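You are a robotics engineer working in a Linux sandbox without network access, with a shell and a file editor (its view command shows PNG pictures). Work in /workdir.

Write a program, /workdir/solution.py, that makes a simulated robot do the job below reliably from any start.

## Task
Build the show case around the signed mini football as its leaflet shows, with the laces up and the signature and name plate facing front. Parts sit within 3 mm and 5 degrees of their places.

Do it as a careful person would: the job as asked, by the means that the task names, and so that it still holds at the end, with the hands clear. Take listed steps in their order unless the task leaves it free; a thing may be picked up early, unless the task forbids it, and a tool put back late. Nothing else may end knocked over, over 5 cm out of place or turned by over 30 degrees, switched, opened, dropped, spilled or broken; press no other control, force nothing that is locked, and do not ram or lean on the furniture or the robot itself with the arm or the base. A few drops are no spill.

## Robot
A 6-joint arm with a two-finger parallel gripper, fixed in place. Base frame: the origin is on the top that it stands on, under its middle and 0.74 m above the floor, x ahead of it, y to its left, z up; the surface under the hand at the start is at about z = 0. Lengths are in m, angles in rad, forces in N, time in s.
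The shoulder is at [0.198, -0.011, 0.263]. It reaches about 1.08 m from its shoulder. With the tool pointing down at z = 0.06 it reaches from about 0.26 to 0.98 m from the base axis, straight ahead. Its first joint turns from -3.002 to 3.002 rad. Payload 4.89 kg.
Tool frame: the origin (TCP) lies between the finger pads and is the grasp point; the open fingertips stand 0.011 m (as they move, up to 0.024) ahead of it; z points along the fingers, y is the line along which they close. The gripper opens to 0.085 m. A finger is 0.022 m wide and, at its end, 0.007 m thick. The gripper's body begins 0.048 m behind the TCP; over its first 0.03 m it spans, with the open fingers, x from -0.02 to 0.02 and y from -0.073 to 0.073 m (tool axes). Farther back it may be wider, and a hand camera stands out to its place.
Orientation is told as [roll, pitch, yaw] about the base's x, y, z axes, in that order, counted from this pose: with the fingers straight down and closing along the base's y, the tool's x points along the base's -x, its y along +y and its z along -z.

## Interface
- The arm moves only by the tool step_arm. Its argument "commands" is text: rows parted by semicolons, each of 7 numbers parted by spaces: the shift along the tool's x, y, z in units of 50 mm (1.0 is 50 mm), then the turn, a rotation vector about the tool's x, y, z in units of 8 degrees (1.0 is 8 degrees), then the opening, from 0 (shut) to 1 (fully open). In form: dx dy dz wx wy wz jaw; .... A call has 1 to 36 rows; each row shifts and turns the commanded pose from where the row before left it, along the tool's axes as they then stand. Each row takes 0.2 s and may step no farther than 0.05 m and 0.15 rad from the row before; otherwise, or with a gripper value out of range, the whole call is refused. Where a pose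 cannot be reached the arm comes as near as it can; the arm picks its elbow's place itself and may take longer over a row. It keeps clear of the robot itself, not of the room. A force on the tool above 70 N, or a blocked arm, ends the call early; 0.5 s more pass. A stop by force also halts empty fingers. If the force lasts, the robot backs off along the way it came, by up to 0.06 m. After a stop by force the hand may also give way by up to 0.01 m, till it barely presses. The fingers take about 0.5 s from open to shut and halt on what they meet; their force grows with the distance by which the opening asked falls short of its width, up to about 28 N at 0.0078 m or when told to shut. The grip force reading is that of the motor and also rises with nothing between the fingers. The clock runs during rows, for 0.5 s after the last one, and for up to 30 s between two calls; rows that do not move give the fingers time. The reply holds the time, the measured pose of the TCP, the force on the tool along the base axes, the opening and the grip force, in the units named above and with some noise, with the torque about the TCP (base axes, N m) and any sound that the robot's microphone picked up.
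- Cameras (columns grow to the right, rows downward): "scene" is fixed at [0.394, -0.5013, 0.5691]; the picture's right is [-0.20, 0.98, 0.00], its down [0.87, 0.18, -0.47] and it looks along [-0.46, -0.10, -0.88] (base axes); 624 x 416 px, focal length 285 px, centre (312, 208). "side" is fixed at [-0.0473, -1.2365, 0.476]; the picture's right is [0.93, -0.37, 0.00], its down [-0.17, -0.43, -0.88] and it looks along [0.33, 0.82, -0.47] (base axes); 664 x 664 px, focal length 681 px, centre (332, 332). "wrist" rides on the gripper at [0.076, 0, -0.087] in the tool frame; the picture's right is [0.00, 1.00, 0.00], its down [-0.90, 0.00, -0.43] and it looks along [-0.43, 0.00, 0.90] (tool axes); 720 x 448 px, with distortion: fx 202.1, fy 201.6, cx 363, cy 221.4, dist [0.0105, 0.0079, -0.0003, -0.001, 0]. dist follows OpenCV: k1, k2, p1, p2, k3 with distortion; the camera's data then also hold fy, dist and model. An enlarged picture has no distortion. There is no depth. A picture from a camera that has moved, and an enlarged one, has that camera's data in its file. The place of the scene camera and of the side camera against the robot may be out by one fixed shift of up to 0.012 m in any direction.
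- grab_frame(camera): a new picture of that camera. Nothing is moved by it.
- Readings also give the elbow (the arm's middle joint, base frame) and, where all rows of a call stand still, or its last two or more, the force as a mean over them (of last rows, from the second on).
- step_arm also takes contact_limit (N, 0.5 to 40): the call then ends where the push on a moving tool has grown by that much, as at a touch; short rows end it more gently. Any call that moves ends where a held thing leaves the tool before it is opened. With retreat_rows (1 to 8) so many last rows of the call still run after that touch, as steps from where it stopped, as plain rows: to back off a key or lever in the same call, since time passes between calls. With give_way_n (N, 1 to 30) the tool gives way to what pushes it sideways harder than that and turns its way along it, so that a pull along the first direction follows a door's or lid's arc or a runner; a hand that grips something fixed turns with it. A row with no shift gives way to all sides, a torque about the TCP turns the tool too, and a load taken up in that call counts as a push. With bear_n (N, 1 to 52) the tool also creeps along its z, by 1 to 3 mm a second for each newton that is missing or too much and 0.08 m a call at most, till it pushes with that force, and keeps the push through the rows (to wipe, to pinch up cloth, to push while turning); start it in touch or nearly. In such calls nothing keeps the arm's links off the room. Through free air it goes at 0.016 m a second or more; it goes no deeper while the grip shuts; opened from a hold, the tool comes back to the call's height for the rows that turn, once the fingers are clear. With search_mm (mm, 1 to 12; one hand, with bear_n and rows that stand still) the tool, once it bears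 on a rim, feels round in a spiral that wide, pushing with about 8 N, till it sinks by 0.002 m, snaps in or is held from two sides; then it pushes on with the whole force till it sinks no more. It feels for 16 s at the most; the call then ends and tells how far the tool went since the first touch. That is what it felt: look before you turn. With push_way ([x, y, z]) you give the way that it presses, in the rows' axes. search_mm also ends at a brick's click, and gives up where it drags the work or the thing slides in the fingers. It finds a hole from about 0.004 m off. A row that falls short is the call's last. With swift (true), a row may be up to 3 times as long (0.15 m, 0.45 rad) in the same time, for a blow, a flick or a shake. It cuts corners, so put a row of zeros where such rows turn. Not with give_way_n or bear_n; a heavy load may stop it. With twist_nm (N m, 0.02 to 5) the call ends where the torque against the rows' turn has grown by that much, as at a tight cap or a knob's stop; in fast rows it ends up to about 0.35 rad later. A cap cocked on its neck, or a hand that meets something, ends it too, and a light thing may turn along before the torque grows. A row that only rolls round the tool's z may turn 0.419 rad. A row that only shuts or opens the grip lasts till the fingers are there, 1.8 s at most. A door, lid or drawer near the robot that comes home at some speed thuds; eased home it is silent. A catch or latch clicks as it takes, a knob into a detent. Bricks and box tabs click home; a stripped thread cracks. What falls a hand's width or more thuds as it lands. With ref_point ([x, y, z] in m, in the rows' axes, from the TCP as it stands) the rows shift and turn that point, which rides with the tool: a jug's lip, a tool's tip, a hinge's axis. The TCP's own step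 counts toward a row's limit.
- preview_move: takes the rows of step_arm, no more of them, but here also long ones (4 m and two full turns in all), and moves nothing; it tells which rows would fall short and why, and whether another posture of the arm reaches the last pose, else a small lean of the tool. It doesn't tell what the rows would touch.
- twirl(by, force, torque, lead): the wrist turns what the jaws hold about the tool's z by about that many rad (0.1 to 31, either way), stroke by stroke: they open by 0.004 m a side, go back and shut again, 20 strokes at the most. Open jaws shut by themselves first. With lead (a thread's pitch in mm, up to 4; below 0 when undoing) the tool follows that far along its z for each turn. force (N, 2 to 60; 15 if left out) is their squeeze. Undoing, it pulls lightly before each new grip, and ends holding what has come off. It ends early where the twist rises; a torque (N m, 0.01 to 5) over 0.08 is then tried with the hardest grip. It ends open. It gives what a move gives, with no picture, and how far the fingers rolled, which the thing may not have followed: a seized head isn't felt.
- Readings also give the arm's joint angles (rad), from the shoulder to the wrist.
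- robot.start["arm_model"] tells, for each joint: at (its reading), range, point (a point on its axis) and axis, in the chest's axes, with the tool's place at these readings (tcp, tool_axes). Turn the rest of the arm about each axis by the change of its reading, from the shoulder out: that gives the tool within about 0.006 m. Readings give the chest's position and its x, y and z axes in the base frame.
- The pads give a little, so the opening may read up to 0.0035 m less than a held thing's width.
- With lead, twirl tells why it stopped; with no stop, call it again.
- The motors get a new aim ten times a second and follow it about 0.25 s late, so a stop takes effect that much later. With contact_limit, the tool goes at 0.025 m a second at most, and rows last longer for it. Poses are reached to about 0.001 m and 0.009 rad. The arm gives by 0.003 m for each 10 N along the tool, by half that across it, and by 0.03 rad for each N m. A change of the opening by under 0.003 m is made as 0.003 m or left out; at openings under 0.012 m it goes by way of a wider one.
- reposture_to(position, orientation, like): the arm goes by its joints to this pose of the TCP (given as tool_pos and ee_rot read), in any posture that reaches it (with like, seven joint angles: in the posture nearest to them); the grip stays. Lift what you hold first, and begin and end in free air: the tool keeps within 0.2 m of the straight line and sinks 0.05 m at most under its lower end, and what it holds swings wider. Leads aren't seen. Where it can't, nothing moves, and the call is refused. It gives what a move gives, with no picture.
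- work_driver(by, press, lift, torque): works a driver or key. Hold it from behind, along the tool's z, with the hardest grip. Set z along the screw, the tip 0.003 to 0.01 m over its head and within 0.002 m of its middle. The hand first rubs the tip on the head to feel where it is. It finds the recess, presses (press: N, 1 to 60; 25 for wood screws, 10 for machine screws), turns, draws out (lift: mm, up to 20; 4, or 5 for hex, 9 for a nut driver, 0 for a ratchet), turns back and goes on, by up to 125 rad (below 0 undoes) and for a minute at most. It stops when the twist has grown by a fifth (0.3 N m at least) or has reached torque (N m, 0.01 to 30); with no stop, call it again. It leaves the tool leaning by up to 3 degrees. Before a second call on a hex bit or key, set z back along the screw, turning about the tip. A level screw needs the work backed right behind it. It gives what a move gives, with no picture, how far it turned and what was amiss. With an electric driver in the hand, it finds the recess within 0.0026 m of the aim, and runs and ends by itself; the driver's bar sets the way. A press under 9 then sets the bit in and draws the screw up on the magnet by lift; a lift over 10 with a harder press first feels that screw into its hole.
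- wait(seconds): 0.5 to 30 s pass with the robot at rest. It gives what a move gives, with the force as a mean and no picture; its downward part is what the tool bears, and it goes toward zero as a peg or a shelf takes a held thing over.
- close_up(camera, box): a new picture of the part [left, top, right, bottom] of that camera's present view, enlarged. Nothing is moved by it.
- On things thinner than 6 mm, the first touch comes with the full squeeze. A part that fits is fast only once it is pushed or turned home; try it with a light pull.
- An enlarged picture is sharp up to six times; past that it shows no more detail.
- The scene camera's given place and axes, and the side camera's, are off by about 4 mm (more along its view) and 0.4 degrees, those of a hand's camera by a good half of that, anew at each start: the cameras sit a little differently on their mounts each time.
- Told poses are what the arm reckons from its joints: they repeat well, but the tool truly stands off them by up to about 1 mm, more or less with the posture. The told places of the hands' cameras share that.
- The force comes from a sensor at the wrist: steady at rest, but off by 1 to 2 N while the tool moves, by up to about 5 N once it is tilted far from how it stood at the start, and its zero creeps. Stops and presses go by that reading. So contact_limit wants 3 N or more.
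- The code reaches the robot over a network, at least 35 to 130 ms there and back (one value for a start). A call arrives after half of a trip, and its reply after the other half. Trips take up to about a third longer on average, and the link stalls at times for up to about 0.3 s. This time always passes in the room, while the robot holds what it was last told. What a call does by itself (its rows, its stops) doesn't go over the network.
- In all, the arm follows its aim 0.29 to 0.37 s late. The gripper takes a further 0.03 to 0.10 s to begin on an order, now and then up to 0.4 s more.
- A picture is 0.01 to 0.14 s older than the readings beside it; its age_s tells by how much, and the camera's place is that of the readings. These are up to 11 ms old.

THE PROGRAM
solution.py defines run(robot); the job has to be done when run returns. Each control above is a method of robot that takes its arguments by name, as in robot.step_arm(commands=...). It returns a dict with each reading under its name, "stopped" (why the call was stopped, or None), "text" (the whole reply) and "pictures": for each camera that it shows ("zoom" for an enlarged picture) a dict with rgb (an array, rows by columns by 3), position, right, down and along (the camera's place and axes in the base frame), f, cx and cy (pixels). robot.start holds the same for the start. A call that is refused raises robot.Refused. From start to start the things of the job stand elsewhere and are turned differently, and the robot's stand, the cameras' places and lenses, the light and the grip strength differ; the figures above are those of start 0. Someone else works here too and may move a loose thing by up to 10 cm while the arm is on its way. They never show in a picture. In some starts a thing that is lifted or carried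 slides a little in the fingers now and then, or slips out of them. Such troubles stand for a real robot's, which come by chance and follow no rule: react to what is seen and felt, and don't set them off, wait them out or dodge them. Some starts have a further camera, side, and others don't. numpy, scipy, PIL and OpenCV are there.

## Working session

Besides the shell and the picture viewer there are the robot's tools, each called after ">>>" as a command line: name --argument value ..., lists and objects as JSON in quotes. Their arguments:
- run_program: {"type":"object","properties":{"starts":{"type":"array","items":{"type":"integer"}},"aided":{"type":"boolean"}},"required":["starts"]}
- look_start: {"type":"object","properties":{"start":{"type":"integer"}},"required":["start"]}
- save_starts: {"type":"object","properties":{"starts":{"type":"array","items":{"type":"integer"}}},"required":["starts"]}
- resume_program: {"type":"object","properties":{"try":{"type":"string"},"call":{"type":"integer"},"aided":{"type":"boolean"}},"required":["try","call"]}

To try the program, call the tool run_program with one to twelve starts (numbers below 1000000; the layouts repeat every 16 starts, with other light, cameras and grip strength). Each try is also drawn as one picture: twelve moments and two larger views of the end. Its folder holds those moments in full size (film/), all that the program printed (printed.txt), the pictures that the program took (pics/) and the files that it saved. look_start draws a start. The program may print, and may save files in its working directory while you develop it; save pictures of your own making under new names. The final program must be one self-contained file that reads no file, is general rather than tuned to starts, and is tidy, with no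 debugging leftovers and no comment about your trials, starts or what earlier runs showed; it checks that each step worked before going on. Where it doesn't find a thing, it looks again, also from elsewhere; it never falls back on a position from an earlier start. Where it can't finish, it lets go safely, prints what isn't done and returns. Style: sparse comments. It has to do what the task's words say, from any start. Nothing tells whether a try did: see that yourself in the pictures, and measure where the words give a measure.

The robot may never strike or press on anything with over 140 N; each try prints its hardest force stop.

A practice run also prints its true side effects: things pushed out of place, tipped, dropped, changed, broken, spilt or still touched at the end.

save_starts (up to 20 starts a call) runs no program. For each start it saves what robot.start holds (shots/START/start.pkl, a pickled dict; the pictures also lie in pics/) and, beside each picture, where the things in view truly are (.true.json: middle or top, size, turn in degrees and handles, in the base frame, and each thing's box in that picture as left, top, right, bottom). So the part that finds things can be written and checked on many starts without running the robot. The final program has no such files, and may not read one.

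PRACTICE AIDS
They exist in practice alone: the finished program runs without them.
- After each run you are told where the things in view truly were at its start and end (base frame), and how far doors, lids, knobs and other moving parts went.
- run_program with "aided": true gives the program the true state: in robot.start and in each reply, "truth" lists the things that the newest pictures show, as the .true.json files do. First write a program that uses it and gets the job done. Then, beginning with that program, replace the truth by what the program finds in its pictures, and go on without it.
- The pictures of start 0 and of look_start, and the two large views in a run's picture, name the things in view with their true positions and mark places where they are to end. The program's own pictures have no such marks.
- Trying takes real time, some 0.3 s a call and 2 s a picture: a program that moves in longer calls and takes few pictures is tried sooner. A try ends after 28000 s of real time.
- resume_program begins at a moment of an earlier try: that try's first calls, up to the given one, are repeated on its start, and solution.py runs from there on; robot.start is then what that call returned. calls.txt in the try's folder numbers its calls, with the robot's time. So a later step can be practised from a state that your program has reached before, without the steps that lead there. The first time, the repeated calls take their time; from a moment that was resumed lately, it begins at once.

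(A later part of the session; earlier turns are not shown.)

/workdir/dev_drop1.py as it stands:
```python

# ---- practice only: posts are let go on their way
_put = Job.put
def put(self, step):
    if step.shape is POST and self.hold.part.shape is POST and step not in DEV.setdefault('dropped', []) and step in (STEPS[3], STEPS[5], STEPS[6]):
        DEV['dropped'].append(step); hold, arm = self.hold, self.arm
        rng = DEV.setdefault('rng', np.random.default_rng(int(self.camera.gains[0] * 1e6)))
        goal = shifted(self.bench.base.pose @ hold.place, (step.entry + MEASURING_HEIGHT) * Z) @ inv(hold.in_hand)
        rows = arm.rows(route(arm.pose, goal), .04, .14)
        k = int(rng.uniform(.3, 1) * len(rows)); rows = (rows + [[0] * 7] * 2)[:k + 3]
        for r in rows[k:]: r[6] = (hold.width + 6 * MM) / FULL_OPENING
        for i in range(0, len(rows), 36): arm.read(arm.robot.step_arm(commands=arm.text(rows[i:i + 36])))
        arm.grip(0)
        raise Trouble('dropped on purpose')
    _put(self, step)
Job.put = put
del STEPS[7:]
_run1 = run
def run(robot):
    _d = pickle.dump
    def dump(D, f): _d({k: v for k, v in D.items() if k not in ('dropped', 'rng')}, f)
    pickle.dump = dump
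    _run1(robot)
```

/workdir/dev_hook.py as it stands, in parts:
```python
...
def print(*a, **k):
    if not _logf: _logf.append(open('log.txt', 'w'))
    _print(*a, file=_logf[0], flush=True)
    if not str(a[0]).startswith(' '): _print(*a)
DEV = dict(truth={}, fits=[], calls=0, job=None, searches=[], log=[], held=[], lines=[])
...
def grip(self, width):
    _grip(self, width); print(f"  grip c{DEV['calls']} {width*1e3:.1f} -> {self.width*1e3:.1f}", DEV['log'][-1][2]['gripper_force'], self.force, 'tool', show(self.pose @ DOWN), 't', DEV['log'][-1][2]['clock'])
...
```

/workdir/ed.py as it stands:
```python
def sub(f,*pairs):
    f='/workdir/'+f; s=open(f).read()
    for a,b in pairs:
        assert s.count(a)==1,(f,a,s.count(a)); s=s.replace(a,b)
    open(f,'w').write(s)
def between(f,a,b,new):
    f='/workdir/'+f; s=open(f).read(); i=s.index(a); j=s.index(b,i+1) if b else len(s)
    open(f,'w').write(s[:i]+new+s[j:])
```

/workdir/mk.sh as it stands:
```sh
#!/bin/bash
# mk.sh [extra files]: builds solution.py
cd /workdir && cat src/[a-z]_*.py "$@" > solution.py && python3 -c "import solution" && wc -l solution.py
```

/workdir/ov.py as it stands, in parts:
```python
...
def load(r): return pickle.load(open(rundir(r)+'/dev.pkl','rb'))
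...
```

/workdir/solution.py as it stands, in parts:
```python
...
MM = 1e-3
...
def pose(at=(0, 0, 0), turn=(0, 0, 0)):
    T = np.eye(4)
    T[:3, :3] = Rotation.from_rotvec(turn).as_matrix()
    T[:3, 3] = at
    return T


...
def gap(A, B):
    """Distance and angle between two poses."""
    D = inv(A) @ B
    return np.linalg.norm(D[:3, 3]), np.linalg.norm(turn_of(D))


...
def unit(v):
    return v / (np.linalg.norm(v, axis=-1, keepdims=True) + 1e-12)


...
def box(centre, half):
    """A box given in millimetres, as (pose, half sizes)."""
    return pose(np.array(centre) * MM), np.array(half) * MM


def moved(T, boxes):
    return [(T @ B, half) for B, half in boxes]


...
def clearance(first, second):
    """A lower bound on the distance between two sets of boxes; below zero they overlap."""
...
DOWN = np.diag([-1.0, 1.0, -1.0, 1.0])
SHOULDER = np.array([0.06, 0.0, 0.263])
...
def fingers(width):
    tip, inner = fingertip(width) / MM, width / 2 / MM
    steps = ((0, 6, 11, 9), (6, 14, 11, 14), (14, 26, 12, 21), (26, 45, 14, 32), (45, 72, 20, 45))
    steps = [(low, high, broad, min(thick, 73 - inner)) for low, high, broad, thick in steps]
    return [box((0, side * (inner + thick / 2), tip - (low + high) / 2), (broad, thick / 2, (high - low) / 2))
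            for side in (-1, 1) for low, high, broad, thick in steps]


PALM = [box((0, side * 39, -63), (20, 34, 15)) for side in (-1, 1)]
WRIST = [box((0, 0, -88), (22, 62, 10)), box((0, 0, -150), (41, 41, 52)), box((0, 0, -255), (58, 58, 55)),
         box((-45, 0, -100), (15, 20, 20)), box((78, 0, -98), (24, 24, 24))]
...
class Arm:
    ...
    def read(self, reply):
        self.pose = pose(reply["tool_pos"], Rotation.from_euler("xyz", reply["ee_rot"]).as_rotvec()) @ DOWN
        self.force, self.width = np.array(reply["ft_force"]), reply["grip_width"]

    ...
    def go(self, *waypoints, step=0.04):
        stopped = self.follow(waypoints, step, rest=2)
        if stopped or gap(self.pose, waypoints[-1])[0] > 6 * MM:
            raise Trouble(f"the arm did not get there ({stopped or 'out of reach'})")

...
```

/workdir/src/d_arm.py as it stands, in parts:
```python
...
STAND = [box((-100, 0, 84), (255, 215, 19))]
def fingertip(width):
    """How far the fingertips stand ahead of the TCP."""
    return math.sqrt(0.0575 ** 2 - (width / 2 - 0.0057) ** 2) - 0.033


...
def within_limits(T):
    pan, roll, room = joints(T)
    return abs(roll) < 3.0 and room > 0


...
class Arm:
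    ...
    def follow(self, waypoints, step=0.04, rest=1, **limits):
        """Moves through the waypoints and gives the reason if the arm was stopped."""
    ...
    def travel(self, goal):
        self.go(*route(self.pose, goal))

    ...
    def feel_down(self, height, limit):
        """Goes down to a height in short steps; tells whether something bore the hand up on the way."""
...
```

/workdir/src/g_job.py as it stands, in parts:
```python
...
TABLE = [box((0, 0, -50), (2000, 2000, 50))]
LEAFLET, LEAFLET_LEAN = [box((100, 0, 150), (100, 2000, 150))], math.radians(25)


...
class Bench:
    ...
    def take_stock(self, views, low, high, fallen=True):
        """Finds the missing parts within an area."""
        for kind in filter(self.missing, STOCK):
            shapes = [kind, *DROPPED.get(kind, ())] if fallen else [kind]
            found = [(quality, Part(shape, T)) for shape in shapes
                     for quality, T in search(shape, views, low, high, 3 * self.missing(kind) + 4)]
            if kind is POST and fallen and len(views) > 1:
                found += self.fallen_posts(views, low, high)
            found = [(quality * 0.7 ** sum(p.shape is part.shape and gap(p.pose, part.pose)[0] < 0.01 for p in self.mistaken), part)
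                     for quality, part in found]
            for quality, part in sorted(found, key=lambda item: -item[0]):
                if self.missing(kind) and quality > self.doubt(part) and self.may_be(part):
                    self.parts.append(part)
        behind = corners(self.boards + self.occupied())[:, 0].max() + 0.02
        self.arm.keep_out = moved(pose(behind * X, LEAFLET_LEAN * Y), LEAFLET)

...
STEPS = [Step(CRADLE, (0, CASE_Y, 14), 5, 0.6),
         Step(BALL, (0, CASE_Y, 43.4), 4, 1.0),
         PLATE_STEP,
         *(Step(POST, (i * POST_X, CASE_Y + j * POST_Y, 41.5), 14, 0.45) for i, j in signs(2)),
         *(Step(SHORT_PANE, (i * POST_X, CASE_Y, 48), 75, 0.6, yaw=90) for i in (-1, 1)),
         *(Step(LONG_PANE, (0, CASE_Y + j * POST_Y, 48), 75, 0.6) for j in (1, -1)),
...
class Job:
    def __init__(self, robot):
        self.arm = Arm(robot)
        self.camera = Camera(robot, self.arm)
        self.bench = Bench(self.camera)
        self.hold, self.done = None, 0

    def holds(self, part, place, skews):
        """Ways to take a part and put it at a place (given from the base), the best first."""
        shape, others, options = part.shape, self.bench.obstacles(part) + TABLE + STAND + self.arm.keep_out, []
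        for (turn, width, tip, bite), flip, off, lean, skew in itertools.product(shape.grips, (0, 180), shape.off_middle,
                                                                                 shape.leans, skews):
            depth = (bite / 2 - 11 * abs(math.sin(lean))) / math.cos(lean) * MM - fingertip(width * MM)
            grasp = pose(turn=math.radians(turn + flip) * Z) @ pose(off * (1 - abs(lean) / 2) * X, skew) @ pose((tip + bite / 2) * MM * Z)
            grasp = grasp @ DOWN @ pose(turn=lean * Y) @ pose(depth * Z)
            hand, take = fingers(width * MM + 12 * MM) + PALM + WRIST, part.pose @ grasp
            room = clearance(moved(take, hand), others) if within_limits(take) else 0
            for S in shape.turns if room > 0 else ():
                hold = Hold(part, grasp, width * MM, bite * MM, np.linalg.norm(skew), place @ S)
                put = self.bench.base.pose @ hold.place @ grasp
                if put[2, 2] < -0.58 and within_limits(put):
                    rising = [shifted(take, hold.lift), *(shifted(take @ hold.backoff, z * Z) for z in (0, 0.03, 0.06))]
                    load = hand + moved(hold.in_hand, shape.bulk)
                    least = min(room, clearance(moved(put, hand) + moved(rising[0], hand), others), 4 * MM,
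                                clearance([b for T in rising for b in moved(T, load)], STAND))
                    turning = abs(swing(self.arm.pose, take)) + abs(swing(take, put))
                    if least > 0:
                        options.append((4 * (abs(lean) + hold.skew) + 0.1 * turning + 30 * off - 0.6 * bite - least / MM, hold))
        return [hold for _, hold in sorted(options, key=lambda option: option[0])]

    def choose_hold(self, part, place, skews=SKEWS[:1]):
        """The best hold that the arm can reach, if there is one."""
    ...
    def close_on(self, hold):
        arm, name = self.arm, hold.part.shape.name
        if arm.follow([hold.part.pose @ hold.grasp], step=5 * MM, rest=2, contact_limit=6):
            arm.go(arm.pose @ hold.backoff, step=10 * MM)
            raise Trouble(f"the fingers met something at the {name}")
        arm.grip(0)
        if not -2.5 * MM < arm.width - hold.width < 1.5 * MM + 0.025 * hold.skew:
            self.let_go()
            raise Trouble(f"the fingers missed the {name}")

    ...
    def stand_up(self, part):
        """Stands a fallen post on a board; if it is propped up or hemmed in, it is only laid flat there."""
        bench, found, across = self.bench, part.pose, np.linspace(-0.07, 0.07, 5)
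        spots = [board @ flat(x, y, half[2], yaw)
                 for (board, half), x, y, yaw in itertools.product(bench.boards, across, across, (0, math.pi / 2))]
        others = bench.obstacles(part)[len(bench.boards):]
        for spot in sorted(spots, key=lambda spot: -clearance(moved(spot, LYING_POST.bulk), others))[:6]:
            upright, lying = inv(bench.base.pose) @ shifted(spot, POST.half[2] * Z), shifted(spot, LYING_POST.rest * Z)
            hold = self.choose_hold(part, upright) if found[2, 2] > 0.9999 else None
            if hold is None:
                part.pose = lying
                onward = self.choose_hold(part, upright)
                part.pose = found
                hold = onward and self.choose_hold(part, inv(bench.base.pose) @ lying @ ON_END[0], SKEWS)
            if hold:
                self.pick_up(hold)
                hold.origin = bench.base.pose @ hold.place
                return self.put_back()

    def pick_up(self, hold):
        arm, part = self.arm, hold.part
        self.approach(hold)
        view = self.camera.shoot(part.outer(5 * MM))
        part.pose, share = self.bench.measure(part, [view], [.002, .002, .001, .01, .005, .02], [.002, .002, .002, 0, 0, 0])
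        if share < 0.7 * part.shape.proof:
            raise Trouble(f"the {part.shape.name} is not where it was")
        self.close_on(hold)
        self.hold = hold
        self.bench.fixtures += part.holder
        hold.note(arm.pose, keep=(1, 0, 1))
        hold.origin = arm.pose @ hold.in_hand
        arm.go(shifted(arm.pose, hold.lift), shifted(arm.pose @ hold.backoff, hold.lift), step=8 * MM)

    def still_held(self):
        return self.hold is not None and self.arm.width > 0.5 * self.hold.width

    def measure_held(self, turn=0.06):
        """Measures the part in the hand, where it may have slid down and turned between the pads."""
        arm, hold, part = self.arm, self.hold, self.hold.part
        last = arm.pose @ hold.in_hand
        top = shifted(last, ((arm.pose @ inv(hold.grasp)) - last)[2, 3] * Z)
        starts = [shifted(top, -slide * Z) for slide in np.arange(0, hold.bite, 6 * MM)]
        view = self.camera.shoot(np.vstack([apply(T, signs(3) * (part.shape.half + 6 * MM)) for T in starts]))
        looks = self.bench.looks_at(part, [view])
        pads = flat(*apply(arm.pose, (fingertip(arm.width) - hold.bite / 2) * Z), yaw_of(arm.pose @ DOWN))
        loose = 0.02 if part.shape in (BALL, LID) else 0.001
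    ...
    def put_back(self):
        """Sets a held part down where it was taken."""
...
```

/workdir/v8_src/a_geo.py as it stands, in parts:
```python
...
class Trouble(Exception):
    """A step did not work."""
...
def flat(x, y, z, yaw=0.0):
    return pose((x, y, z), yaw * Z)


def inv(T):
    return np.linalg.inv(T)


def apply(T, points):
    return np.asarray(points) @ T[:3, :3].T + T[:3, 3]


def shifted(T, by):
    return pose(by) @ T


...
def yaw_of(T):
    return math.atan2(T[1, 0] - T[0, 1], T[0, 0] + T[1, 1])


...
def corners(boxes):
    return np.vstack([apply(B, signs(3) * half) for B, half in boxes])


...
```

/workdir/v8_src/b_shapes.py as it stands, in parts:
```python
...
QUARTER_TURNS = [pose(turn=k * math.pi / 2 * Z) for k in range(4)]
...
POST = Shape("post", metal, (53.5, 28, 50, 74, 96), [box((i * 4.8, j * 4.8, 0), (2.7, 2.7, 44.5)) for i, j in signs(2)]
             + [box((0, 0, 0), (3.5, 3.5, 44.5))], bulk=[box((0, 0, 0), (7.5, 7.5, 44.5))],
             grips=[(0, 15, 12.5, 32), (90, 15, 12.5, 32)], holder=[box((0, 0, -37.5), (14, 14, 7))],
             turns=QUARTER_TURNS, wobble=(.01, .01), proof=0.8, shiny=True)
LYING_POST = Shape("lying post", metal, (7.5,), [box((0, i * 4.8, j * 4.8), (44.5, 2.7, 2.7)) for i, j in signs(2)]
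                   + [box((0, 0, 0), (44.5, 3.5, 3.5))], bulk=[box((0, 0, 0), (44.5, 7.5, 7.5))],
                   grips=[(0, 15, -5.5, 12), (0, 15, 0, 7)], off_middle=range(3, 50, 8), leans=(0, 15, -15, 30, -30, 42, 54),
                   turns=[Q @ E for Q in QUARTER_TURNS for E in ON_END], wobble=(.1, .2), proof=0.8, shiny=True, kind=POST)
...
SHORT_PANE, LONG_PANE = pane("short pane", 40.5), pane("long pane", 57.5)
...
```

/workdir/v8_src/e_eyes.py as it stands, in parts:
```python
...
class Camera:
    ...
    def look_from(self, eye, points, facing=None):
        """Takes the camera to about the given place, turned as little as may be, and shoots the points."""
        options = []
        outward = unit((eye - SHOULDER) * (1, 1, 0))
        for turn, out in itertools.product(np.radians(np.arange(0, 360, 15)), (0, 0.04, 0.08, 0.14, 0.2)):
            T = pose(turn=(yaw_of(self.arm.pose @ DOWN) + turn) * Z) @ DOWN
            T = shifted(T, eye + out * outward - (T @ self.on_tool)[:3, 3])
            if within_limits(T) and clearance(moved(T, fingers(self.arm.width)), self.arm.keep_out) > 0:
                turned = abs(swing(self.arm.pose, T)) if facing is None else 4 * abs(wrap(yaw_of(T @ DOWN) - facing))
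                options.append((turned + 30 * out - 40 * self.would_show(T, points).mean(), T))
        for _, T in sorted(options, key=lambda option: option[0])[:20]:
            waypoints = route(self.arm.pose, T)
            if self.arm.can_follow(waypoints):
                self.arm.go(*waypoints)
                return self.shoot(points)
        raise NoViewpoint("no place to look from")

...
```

```bash
cd /workdir && python3 - <<'EOF'
from data import *
import json
for d in sorted(glob.glob('runs/03[3-9]*')+glob.glob('runs/04*')):
    try: D=pickle.load(open(d+'/dev.pkl','rb'))
    except Exception: continue
    hits=[(c,r['tool_pos'],r['ft_force']) for c,k,r in D['log'] if r['tool_pos'][2]>.2 and np.linalg.norm(r['ft_force'])>5]
    xs=max(r['tool_pos'][0] for c,k,r in D['log'])
    if hits or xs>.56: print(d,xs,hits[:3])
seen=set()
for d in sorted(glob.glob('shots/*'),key=lambda s:int(s.split('/')[1])):
    s=int(d.split('/')[1])
    if s%16 in seen: continue
    T={}
    for f in glob.glob(d+'/**/*.true.json',recursive=True):
        j=json.load(open(f)); j=j if isinstance(j,list) else j.get('things',j)
        for t in j: T.setdefault(t['name'],t)
    if 'leaflet' not in T: continue
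    seen.add(s%16); L=T['leaflet']
    F=flat(*L['centre'][:2],0,math.radians(L['yaw']))
    foot=apply(F,[(-.21,-.0965,0),(.21,-.0965,0)]); foot2=apply(F,[(-.21,.0965,0),(.21,.0965,0)])
    if foot2[:,0].mean()<foot[:,0].mean(): foot=foot2
    bx=[corners([(flat(*t['centre'],math.radians(t['yaw'])),np.array(t['size'])/2)])[:,0].max() for n,t in T.items() if 'board' in n or 'base' in n]
    print(s,L['centre'],L['yaw'],L['size'],np.round(foot[:,:2],3).tolist(),np.round(bx,3))
EOF
```

```text
runs/037_start52 0.5757 []
runs/042_start67 0.6449 [(235, [0.6449, -0.3841, 0.3017], [-15.9, -0.2, -1.9]), (240, [0.6371, -0.3931, 0.3072], [-14.0, 0.8, 7.3])]
0 [0.55, -0.51, 0.133] -95.0 [0.42, 0.193, 0.265] [[0.472, -0.292], [0.436, -0.711]] [0.28 0.39]
2 [0.56, -0.486, 0.133] -90.0 [0.42, 0.193, 0.265] [[0.464, -0.276], [0.464, -0.696]] [0.39 0.41 0.39]
4 [0.571, -0.513, 0.133] -90.0 [0.42, 0.193, 0.265] [[0.474, -0.303], [0.474, -0.723]] [0.3  0.43]
5 [0.533, -0.52, 0.133] -88.0 [0.42, 0.193, 0.265] [[0.429, -0.313], [0.444, -0.733]] [0.27 0.41]
7 [0.531, -0.357, 0.133] -89.0 [0.42, 0.193, 0.265] [[0.431, -0.149], [0.438, -0.569]] [0.35 0.41]
8 [0.542, -0.453, 0.133] -92.0 [0.42, 0.193, 0.265] [[0.453, -0.24], [0.438, -0.66]] [0.36 0.41]
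9 [0.573, -0.447, 0.133] -90.0 [0.42, 0.193, 0.265] [[0.476, -0.237], [0.476, -0.657]] [0.4 0.4]
10 [0.565, -0.476, 0.133] -95.0 [0.42, 0.193, 0.265] [[0.487, -0.258], [0.451, -0.677]] [0.31 0.42 0.39]
12 [0.569, -0.38, 0.133] -93.0 [0.42, 0.193, 0.265] [[0.484, -0.165], [0.462, -0.585]] [0.29 0.39]
14 [0.542, -0.399, 0.133] -91.0 [0.42, 0.193, 0.265] [[0.449, -0.187], [0.442, -0.607]] [0.31 0.39 0.39]
15 [0.564, -0.387, 0.133] -86.0 [0.42, 0.193, 0.265] [[0.453, -0.184], [0.482, -0.603]] [0.4 0.4]
17 [0.574, -0.451, 0.133] -90.0 [0.42, 0.193, 0.265] [[0.477, -0.241], [0.478, -0.661]] [0.29 0.39 0.41]
19 [0.547, -0.432, 0.133] -99.0 [0.42, 0.193, 0.265] [[0.485, -0.209], [0.419, -0.624]] [0.4 0.4]
29 [0.544, -0.462, 0.133] -96.0 [0.42, 0.193, 0.265] [[0.47, -0.243], [0.426, -0.661]] [0.28 0.4 ]
```

```bash
cd /workdir && cat > /tmp/e3.py <<'EOF'
import sys; sys.path.insert(0,'/workdir')
from ed import *
sub('src/g_job.py',
 ('''LEAFLET, LEAFLET_LEAN = [box((100, 0, 150), (100, 2000, 150))], math.radians(25)
''','''LEAFLET = moved(pose(turn=math.radians(25) * Y), [box((100, 0, 150), (100, 2000, 150))])
WALL = [box((290, 0, 500), (100, 2000, 500))]
'''),
 ('moved(pose(behind * X, LEAFLET_LEAN * Y), LEAFLET)','moved(pose(behind * X), LEAFLET + WALL)'),
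 ('hold = self.choose_hold(part, upright) if found[2, 2] > 0.9999 else None','''flat_on_board = found[2, 2] > 0.9999 and abs(found - lying)[2, 3] < 3 * MM
            hold = self.choose_hold(part, upright) if flat_on_board else None'''),
 ('''"""Stands a fallen post on a board; if it is propped up or hemmed in, it is only laid flat there."""''',
  '''"""Stands up a post that lies free on a board; any other fallen post is first laid there."""'''),
 ('self.hold, self.done = None, 0','self.hold, self.done, self.blocked = None, 0, []'),
 ('''                    if least > 0:
                        options.append((4 * (abs(lean) + hold.skew) + 0.1 * turning + 30 * off - 0.6 * bite - least / MM, hold))''',
  '''                    cost = 4 * (abs(lean) + hold.skew) + 0.1 * turning + 30 * off - 0.6 * bite - least / MM
                    if least > 0:
                        options.append((cost + 2 * sum(np.less(gap(take, T), (0.03, 0.2)).all() for T in self.blocked), hold))'''),
 ('''            arm.go(arm.pose @ hold.backoff, step=10 * MM)
''','''            self.blocked.append(hold.part.pose @ hold.grasp)
            arm.go(arm.pose @ hold.backoff, step=10 * MM)
'''),
)
sub('src/e_eyes.py',
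 ('clearance(moved(T, fingers(self.arm.width)), self.arm.keep_out) > 0:','clearance(moved(T, hand), self.arm.keep_out) > 0:'),
 ('''        options = []
        outward = unit((eye - SHOULDER) * (1, 1, 0))
''','''        options, hand = [], fingers(self.arm.width) + PALM + WRIST
        outward = unit((eye - SHOULDER) * (1, 1, 0))
'''))
EOF
python3 /tmp/e3.py; ./mk.sh dev_hook.py dev_drop1.py; python3 - <<'EOF'
import sys; sys.path.insert(0,'/workdir')
from solution import *
import time
ko=moved(pose(.42*X),LEAFLET+WALL); hand=fingers(.085)+PALM+WRIST
t=time.process_time()
for x in (.4,.45,.5,.55):
    print(x,[round(clearance(moved(flat(x,-.4,.3,a)@DOWN,hand),ko),3) for a in (0,1.57,3.14)],[round(clearance(moved(flat(x,-.4,.21,a)@DOWN,hand),ko),3) for a in (0,1.57,3.14)])
print((time.process_time()-t)/24)
EOF
```

```text
1542 solution.py
0.4 [np.float64(0.124), np.float64(0.085), np.float64(0.102)] [np.float64(0.086), np.float64(0.047), np.float64(0.046)]
0.45 [np.float64(0.085), np.float64(0.043), np.float64(0.058)] [np.float64(0.041), np.float64(0.002), np.float64(0.012)]
0.5 [np.float64(0.04), np.float64(0.017), np.float64(0.008)] [np.float64(0.002), np.float64(-0.044), np.float64(0.001)]
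0.55 [np.float64(-0.0), np.float64(-0.013), np.float64(-0.042)] [np.float64(-0.044), np.float64(-0.047), np.float64(-0.044)]
0.0002118518333333319
```

>>> run_program --starts '[67]' --aided true

```text
start 67: the program ran to its end; ended at 947 s after 581 calls; force stops 0; side effects: none; picture: runs/043_start67/film.png
truly, at the start (base frame, m): show case base middle [0.309, -0.408, 0.011], turned 166.0 degrees; ball cradle middle [0.225, -0.257, 0.017], turned -85.0 degrees; signed mini football middle [0.356, -0.23, 0.035], turned -85.0 degrees; grooved post middle [0.225, -0.685, 0.054], turned -90.0 degrees; grooved post middle [0.225, -0.747, 0.054], turned -90.0 degrees; grooved post middle [0.325, -0.685, 0.054], turned -90.0 degrees; grooved post middle [0.325, -0.747, 0.054], turned -90.0 degrees; long clear pane middle [0.364, -0.583, 0.046], turned -90.0 degrees; short clear pane middle [0.19, -0.583, 0.046], turned -90.0 degrees; short clear pane middle [0.306, -0.583, 0.046], turned -90.0 degrees; long clear pane middle [0.248, -0.583, 0.046], turned -90.0 degrees; show case lid middle [0.222, -0.113, 0.025], turned -85.0 degrees; name plate middle [0.343, -0.095, 0.022], turned -85.0 degrees; pane board middle [0.275, -0.645, 0.012], turned -90.0 degrees
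truly, at the end (base frame, m): show case base middle [0.309, -0.408, 0.011], turned 166.0 degrees; ball cradle middle [0.307, -0.418, 0.025], turned -14.0 degrees; signed mini football middle [0.307, -0.417, 0.054], turned 166.0 degrees; grooved post middle [0.355, -0.476, 0.053], turned -105.0 degrees; grooved post middle [0.225, -0.747, 0.054], turned -90.0 degrees; grooved post middle [0.378, -0.39, 0.053], turned -104.0 degrees; grooved post middle [0.282, -0.557, 0.017], turned -86.0 degrees; long clear pane middle [0.364, -0.583, 0.046], turned -90.0 degrees; short clear pane middle [0.19, -0.583, 0.046], turned -90.0 degrees; short clear pane middle [0.306, -0.583, 0.046], turned -90.0 degrees; long clear pane middle [0.244, -0.583, 0.046], turned -90.0 degrees; show case lid middle [0.222, -0.113, 0.025], turned -85.0 degrees; name plate middle [0.323, -0.35, 0.027], turned 166.0 degrees; pane board middle [0.275, -0.645, 0.012], turned -90.0 degrees; leaflet middle [0.547, -0.432, 0.133], turned -99.0 degrees; red t-shirt middle [0.403, -0.941, 0.032], its own corners (two of the hem, then the upper outer ends) [[0.324, -0.945, 0.001], [0.397, -0.937, 0.001], [0.453, -1.039, 0.001], [0.349, -0.864, 0.001]], the middle of its top edge [0.487, -0.963, 0.005], 20% lying open
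trying again: the cradle is not where it was
trying again: dropped on purpose
trying again: a post had fallen
trying again: a post had fallen
trying again: dropped on purpose
trying again: a post had fallen
trying again: a post had fallen
trying again: a post had fallen
trying again: a post had fallen
trying again: a post had fallen
trying again: a post had fallen
trying again: a post had fallen
stopped: the post failed too often; not built in: post, post
```

```bash
cd /workdir; ./rl 043_start67 200 | head -60
```

```text
!!: the cradle is not where it was
stock c54 at [225. -258.] [('cradle', '[291.1 -232.2 13. ] [0. 0. 94.9]', 4)] posts 
fit8 c60 inspect cradle 0.87 -> [290.5 -232.4 17.3] [-0.3 0. 94.9] ERR [-0.5 0.6 0.3] yaw -85.0 tilt 0
fit9 c63 pick_up cradle 0.77 -> [290.7 -232. 17.4] [0.2 0. 94.8] ERR [-0.3 1. 0.4] yaw -85.0 tilt 0
grip c65 0.0 -> 56.7 25.8 [0.4 0.3 0.3] tool [290.9 -233. 35.7] [-0.3 0.3 4.9]
fit15 c86 check cradle 0.97 -> [306.5 -417. 25.7] [-0.2 0.1 165.5] ERR [-0.5 1. 0.7] yaw -14.0 tilt 0
fit16 c92 inspect football 0.89 -> [355. -229.3 35.7] [0. 0. 94.4] ERR [-1. 0.7 0.7] yaw -85.0 tilt 0
fit17 c95 pick_up football 0.78 -> [355.3 -229.2 35.7] [-0. -0.1 -85.6] ERR [-0.7 0.8 0.7] yaw -85.0 tilt 0
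grip c97 0.0 -> 51.5 24.8 [0.2 0.3 0. ] tool [355.3 -229.9 45. ] [0. 0. 94.5]
fit25 c116 check football 0.79 -> [306.1 -416.6 54.8] [-0. -0.6 165.6] ERR [-0.9 0.4 0.8] yaw 166.0 tilt 0
grip c127 0.0 -> 2.8 20.8 [0.9 -0.4 -0.2] tool [343.8 -95. 44. ] [-0.2 0.1 -85.3]
grip c162 0.0 -> 15.2 26.1 [0.6 0.1 0.7] tool [325.7 -684.2 90.8] [0. -0.1 -178.6]
grip c165 0.0 -> 0.0 20.1 [1. -0.6 0.4] tool [364.6 -463.1 209.5] [-0.1 0.1 169.7]
!!: dropped on purpose
stock c176 at [364. -463.] [('lying post*', '[337.1 -535.7 17.1] [8.2 -0.3 78. ]', 7)] posts 
fit37 c182 inspect lying post 0.83 -> [331.3 -534.1 22.2] [0. 0. 78.] ERR [1.3 0.9 5.2] yaw 168.0 tilt 90
fit38 c182 inspect lying post 0.76 -> [332.2 -535. 16.9] [8.3 0. 78. ] ERR [2.2 -0. -0.1] yaw 168.0 tilt 90
fit39 c182 inspect lying post 0.69 -> [336. -535.2 17.5] [34.2 0.3 77.9] ERR [6. -0.2 0.5] yaw 168.0 tilt 90
fit40 c182 inspect lying post 0.93 -> [329.5 -534.7 17.3] [-5.7 0.1 78. ] ERR [-0.5 0.3 0.3] yaw 168.0 tilt 90
fit41 c186 pick_up lying post 0.93 -> [330. -534.5 16. ] [-5.7 0.1 77.9] ERR [-0. 0.5 -1. ] yaw 168.0 tilt 90
grip c188 0.0 -> 15.2 26.0 [2.8 -1. 0.8] tool [336. -495.5 43.3] [-6.6 29.8 74.9]
!!: a post had fallen
stock c217 at [213. -235.] [('lying post*', '[212.5 -234.9 15.6] [-6.5 -0.6 3.6]', 2)] posts 
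fit45 c223 inspect lying post 0.99 -> [213.3 -234.4 17.3] [-0. 0. 3.7] ERR [-0.7 0.6 0.3] yaw 94.0 tilt 90
fit46 c223 inspect lying post 0.98 -> [213.3 -235.2 17.4] [-7.2 0. 3.6] ERR [-0.7 -0.2 0.4] yaw 94.0 tilt 90
fit47 c223 inspect lying post 0.86 -> [213.2 -233.3 19.1] [22.6 0.2 3.7] ERR [-0.8 1.7 2.1] yaw 94.0 tilt 90
fit48 c223 inspect lying post 0.99 -> [213.4 -235.8 18.7] [-26.5 0.1 3.6] ERR [-0.6 -0.8 1.7] yaw 94.0 tilt 90
fit49 c226 pick_up lying post 0.59 -> [213.4 -234.8 15.8] [0.5 0. 3.8] ERR [-0.6 0.2 -1.2] yaw 94.0 tilt 90
grip c228 0.0 -> 15.2 25.7 [-0.1 0. 0.4] tool [233.4 -233.7 36.6] [0.8 41.9 4.7]
!!: a post had fallen
stock c256 at [213. -235.] [('post', '[212.3 -234.9 53.5] [0. 0. 4.8]', 1)] posts 
grip c267 0.0 -> 15.2 26.2 [0.4 0.3 -0.1] tool [213.2 -234.3 90.5] [-0.1 0.1 4.4]
fit64 c305 check post 1.00 -> [377.9 -388.9 52.6] [0.1 -0.4 165.7] ERR [-0.1 1.1 -0.4] yaw -104.0 tilt 0
grip c320 0.0 -> 14.9 25.8 [0.6 0.6 0.4] tool [224.9 -684.7 90.5] [-0.4 0.1 -179.9]
fit78 c347 check post 0.96 -> [355. -476. 52.3] [-0. 0.2 165.4] ERR [0. 0. -0.7] yaw -105.0 tilt 0
grip c365 0.0 -> 15.2 25.5 [0.6 0.1 -1.1] tool [324.9 -746.8 91.2] [-0.2 -0.1 -179.5]
grip c368 0.0 -> 0.0 20.0 [0.6 -0.4 0.6] tool [255.9 -358.1 208.6] [0. -0.2 165.8]
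!!: dropped on purpose
fit84 c372 check post 0.32 -> [258.1 -359.1 50.6] [-0.9 -0.5 165.8]
fit85 c378 check post 0.27 -> [256.9 -360.5 57. ] [-0.5 0. 166.6]
stock c387 at [255. -358.] [] posts [(225, -747, 54, 0), (282, -557, 17, 90), (355, -476, 53, 0), (378, -390, 53, 0)]
stock c396 at [308. -408.] [('lying post*', '[281.4 -556.6 17. ] [1. -1.9 95.4]', 1)] posts 
fit86 c402 inspect lying post 0.85 -> [281.7 -556.1 17.1] [-0. 0. 95.7] ERR [-0.3 0.9 0.1] yaw -86.0 tilt 90
fit87 c402 inspect lying post 0.78 -> [282. -556. 17.2] [-3.4 -0.2 95.7] ERR [0. 1. 0.2] yaw -86.0 tilt 90
fit88 c402 inspect lying post 0.73 -> [281.4 -555.9 20.9] [21.1 -2.2 94.7] ERR [-0.6 1.1 3.9] yaw -86.0 tilt 90
fit89 c402 inspect lying post 0.87 -> [280.9 -556. 14.5] [-23.9 0.5 95.4] ERR [-1.1 1. -2.5] yaw -86.0 tilt 90
!!: a post had fallen
stock c422 at [282. -556.] [('lying post*', '[282.4 -556.3 16.9] [-5.8 0.1 95.7]', 1)] posts 
fit90 c428 inspect lying post 0.84 -> [281.8 -556.2 16.8] [-0. -0. 95.7] ERR [-0.2 0.8 -0.2] yaw -86.0 tilt 90
fit91 c428 inspect lying post 0.79 -> [282.2 -556.2 17. ] [-4. -0.1 95.7] ERR [0.2 0.8 -0. ] yaw -86.0 tilt 90
fit92 c428 inspect lying post 0.66 -> [278.2 -556.6 19.5] [21.7 -1.5 95.1] ERR [-3.8 0.4 2.5] yaw -86.0 tilt 90
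fit93 c428 inspect lying post 0.77 -> [283.5 -555.9 19.6] [-27.1 1.8 96.2] ERR [1.5 1.1 2.6] yaw -86.0 tilt 90
!!: a post had fallen
stock c448 at [282. -556.] [('lying post*', '[282.1 -556.3 17. ] [-3.6 0.1 95.6]', 1)] posts 
fit94 c454 inspect lying post 0.86 -> [281.6 -556.5 17.3] [-0. 0. 95.7] ERR [-0.4 0.5 0.3] yaw -86.0 tilt 90
fit95 c454 inspect lying post 0.78 -> [282. -556.5 17.5] [-4.6 -0.1 95.7] ERR [0. 0.5 0.5] yaw -86.0 tilt 90
fit96 c454 inspect lying post 0.79 -> [276. -556.6 15.5] [20.7 -0.6 95.5] ERR [-6. 0.4 -1.5] yaw -86.0 tilt 90
fit97 c454 inspect lying post 0.78 -> [283.3 -556.4 20. ] [-26.7 1.8 96.1] ERR [1.3 0.6 3. ] yaw -86.0 tilt 90
!!: a post had fallen
stock c474 at [282. -556.] [('lying post*', '[281.9 -556.2 17.2] [-1.8 0.3 95.7]', 1)] posts 
```

View /workdir/runs/043_start67/film.png

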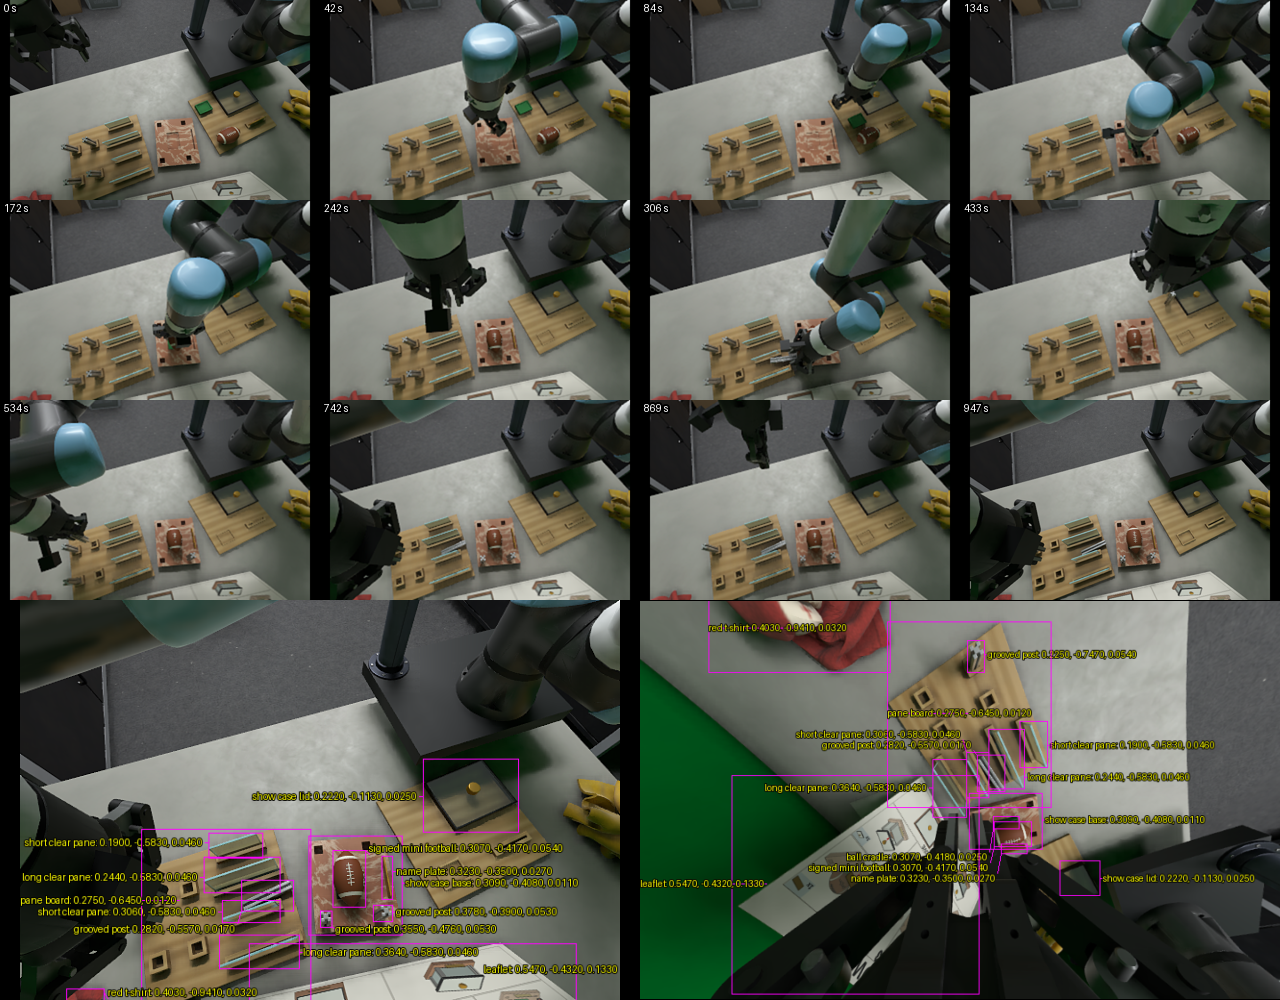

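```bash
cd /workdir && python3 - <<'EOF'
from data import *
n=0
for d in sorted(glob.glob('runs/0[1-3]*')):
    try: txt=open(d+'/log.txt').read(); sol=open(d+'/solution.py').read()
    except Exception: continue
    if 'on purpose' in sol or 'let go on their' in sol: continue
    n+=1
    if 'left the tool' not in txt: continue
    D=pickle.load(open(d+'/dev.pkl','rb'))
    for i,(c,k,r) in enumerate(D['log']):
        if r['stopped'] and 'left the tool' in r['stopped']:
            w=D['log'][i-1][2]['grip_width']
            later=[t for cc in sorted(D['truth']) if cc>c for t in D['truth'][cc] if t.get('tilt',0)>8 and 'centre' in t][:1]
            print(d[5:],c,'w%.0f'%(w*1e3),'from',D['log'][i-1][2]['tool_pos'],'at',r['tool_pos'],r['stopped'][8:18],len(k['commands'].split(';')),[(t['name'],t['centre'],t['yaw'],t['tilt']) for t in later])
print(n)
EOF
```

```text
015_start6 352 w15 from [0.3251, -0.6792, 0.1664] at [0.2755, -0.5366, 0.2096] in row 7:  16 [('grooved post', [0.266, -0.684, 0.025], -89.0, 102)]
017_start2 1406 w3 from [0.3072, -0.6853, 0.0848] at [0.3091, -0.6845, 0.141] in row 8:  10 [('show case lid', [0.212, -0.484, 0.303], -135.0, 11)]
017_start2 1600 w24 from [0.227, -0.1995, 0.053] at [0.2323, -0.1989, 0.1009] in row 7:  14 [('show case lid', [0.212, -0.484, 0.303], -135.0, 11)]
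017_start2 1737 w23 from [0.4049, -0.054, 0.3883] at [0.4025, -0.2171, 0.3891] in row 10: 16 [('show case lid', [0.418, -0.203, 0.024], 81.0, 9)]
017_start6 703 w23 from [0.2514, -0.4059, 0.1641] at [0.2339, -0.4492, 0.3318] in row 14: 17 [('show case lid', [0.22, -0.533, 0.075], -102.0, 31)]
018_start12 588 w24 from [0.2427, -0.1521, 0.0516] at [0.2556, -0.1514, 0.1029] in row 8:  14 []
018_start3 551 w24 from [0.2302, -0.1127, 0.0503] at [0.2585, -0.1105, 0.1361] in row 13: 14 []
018_start4 380 w15 from [0.3084, -0.8467, 0.181] at [0.2858, -0.5801, 0.1448] in row 12: 12 []
024_start12 232 w15 from [0.3246, -0.7357, 0.1647] at [0.2782, -0.6759, 0.2099] in row 5:  13 []
025_start15 628 w24 from [0.2326, -0.1945, 0.0499] at [0.2355, -0.1953, 0.0865] in row 6:  14 []
025_start33 172 w15 from [0.226, -0.7351, 0.0908] at [0.2256, -0.7351, 0.1344] in row 7:  12 []
025_start33 194 w15 from [0.2259, -0.7344, 0.1636] at [0.2298, -0.7083, 0.2096] in row 3:  12 []
025_start36 61 w57 from [0.0765, -0.5715, 0.0266] at [0.0762, -0.5716, 0.0776] in row 9:  9 []
025_start42 460 w3 from [0.3068, -0.6326, 0.077] at [0.3079, -0.6322, 0.1489] in row 11: 12 []
025_start44 290 w15 from [0.2261, -0.7966, 0.0904] at [0.2254, -0.7963, 0.1375] in row 7:  12 []
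034_start46 504 w3 from [0.3065, -0.6837, 0.0767] at [0.3075, -0.683, 0.1482] in row 12: 12 []
035_start54 288 w15 from [0.2251, -0.7477, 0.164] at [0.1885, -0.4618, 0.144] in row 14: 14 [('grooved post', [0.228, -0.463, 0.03], -94.0, 90)]
035_start56 372 w15 from [0.3078, -0.8469, 0.1832] at [0.3197, -0.7506, 0.2099] in row 4:  13 [('grooved post', [0.289, -0.772, 0.017], 92.0, 90)]
035_start56 468 w15 from [0.2757, -0.8156, 0.0352] at [0.2749, -0.815, 0.0711] in row 7:  8 [('grooved post', [0.275, -0.782, 0.017], 100.0, 90)]
035_start57 124 w3 from [0.3458, -0.2004, 0.0439] at [0.3459, -0.2008, 0.0915] in row 7:  10 [('name plate', [0.344, -0.201, 0.022], -87.0, 11)]
035_start58 108 w3 from [0.3679, -0.1519, 0.0437] at [0.3676, -0.1515, 0.0869] in row 7:  10 [('name plate', [0.366, -0.151, 0.022], -94.0, 11)]
79
```

```bash
cd /workdir && cat > /tmp/e4.py <<'EOF'
import sys; sys.path.insert(0,'/workdir')
from ed import *
sub('src/g_job.py',
 ('''                hold.origin = bench.base.pose @ hold.place
                return self.put_back()

''','''                hold.origin = bench.base.pose @ hold.place
                return self.put_back()
        self.drag(part, others + self.arm.keep_out)

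    def drag(self, part, others):
        """Drags a post that cannot be gripped, under the shut fingertips, to where it has most room."""
        arm, options, hand = self.arm, [], fingers(0) + PALM + WRIST
        level = flat(*part.pose[:3, 3], yaw_of(part.pose))
        for turn, angle in itertools.product(QUARTER_TURNS, np.radians(np.arange(0, 360, 10))):
            touch = level @ turn @ pose((LYING_POST.half[2] + fingertip(0)) * Z) @ DOWN
            for length in np.arange(0, 0.16, 0.015):
                way = length * (pose(turn=angle * Z) @ level)[:3, 0]
                post, tool = moved(shifted(level, way), LYING_POST.bulk), shifted(touch, way)
                room = clearance(post, others)
                if (not within_limits(tool) or clearance(moved(tool, hand), others + STAND) < MM
                        or length and min(room, clearance(post, self.bench.boards) + 3 * MM) < 0):
                    break
                if length:
                    options.append((room, touch, way))
        if options:
            _, touch, way = max(options, key=lambda option: option[0])
            arm.jaw = 0
            arm.travel(shifted(touch, 0.1 * Z))
            if not arm.follow([shifted(touch, 6 * MM * Z)], step=5 * MM, contact_limit=4) and arm.feel_down(touch[2, 3] - 6 * MM, 3):
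                arm.follow([shifted(arm.pose, way)], step=4 * MM, contact_limit=8)
                part.pose = shifted(part.pose, way)
            arm.go(shifted(arm.pose, 0.1 * Z), step=10 * MM)

'''))
EOF
python3 /tmp/e4.py
cat > dev_drop2.py <<'EOF'

# ---- practice only: a post is let go between two panes
_put = Job.put
def put(self, step):
    if step.shape is POST and self.hold.part.shape is POST and step not in DEV.setdefault('dropped', []):
        DEV['dropped'].append(step); hold, arm = self.hold, self.arm
        panes = sorted((p for p in self.bench.parts if p.shape in (LONG_PANE, SHORT_PANE)), key=lambda p: p.pose[0, 3])
        k = len(DEV['dropped']) % 3
        mid = (panes[k].pose[:3, 3] + panes[k + 1].pose[:3, 3]) / 2
        u = panes[0].pose[:3, 0] * np.sign(panes[0].pose[1, 0])
        s = 1 if len(DEV['dropped']) % 2 else -1
        goal = pose(np.r_[mid[:2], 0.095] - s * u * .02, s * np.cross(Z, u) * 0.35) @ flat(0, 0, 0, yaw_of(panes[0].pose)) @ inv(hold.in_hand)
        if not within_limits(goal): goal = goal @ pose(turn=math.pi * Z)
        arm.travel(goal)
        arm.grip(hold.width + 8 * MM); arm.grip(0)
        raise Trouble('dropped on purpose')
    _put(self, step)
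Job.put = put
STEPS[:] = STEPS[3:6]
Job.straighten_plate = lambda self: None
_run1 = run
def run(robot):
    _d = pickle.dump
    def dump(D, f): _d({k: v for k, v in D.items() if k not in ('dropped', 'rng')}, f)
    pickle.dump = dump
    _run1(robot)
EOF
./mk.sh dev_hook.py dev_drop2.py
```

```text
1570 solution.py
```

>>> run_program --starts '[67]' --aided true

```text
start 67: the program ran to its end; ended at 705 s after 422 calls; force stops 0; side effects: none; picture: runs/044_start67/film.png
truly, at the start (base frame, m): show case base middle [0.309, -0.408, 0.011], turned 166.0 degrees; ball cradle middle [0.225, -0.257, 0.017], turned -85.0 degrees; signed mini football middle [0.356, -0.23, 0.035], turned -85.0 degrees; grooved post middle [0.225, -0.685, 0.054], turned -90.0 degrees; grooved post middle [0.225, -0.747, 0.054], turned -90.0 degrees; grooved post middle [0.325, -0.685, 0.054], turned -90.0 degrees; grooved post middle [0.325, -0.747, 0.054], turned -90.0 degrees; long clear pane middle [0.364, -0.583, 0.046], turned -90.0 degrees; short clear pane middle [0.19, -0.583, 0.046], turned -90.0 degrees; short clear pane middle [0.306, -0.583, 0.046], turned -90.0 degrees; long clear pane middle [0.248, -0.583, 0.046], turned -90.0 degrees; show case lid middle [0.222, -0.113, 0.025], turned -85.0 degrees; name plate middle [0.343, -0.095, 0.022], turned -85.0 degrees; pane board middle [0.275, -0.645, 0.012], turned -90.0 degrees
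truly, at the end (base frame, m): show case base middle [0.309, -0.408, 0.011], turned 166.0 degrees; ball cradle middle [0.225, -0.257, 0.017], turned -85.0 degrees; signed mini football middle [0.356, -0.23, 0.035], turned -85.0 degrees; grooved post middle [0.378, -0.389, 0.053], turned -105.0 degrees; grooved post middle [0.225, -0.747, 0.054], turned -90.0 degrees; grooved post middle [0.335, -0.588, 0.017], turned 1.0 degrees; grooved post middle [0.325, -0.747, 0.054], turned -90.0 degrees; long clear pane middle [0.364, -0.583, 0.046], turned -90.0 degrees; short clear pane middle [0.19, -0.583, 0.046], turned -90.0 degrees; short clear pane middle [0.306, -0.583, 0.046], turned -90.0 degrees; long clear pane middle [0.248, -0.583, 0.046], turned -90.0 degrees; show case lid middle [0.222, -0.113, 0.025], turned -85.0 degrees; name plate middle [0.343, -0.095, 0.022], turned -85.0 degrees; pane board middle [0.275, -0.645, 0.012], turned -90.0 degrees; leaflet middle [0.547, -0.432, 0.133], turned -99.0 degrees; red t-shirt middle [0.403, -0.941, 0.032], its own corners (two of the hem, then the upper outer ends) [[0.324, -0.945, 0.001], [0.397, -0.937, 0.001], [0.453, -1.039, 0.001], [0.349, -0.864, 0.001]], the middle of its top edge [0.487, -0.963, 0.005], 20% lying open
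trying again: the arm did not get there (stopped in row 8: the held thing left the tool; the commanded pose is now the measured one)
trying again: a post had fallen
trying again: a post had fallen
trying again: dropped on purpose
trying again: a post had fallen
trying again: a post had fallen
trying again: a post had fallen
trying again: a post had fallen
trying again: a post had fallen
trying again: a post had fallen
trying again: a post had fallen
stopped: the post failed too often; not built in: post, post
```

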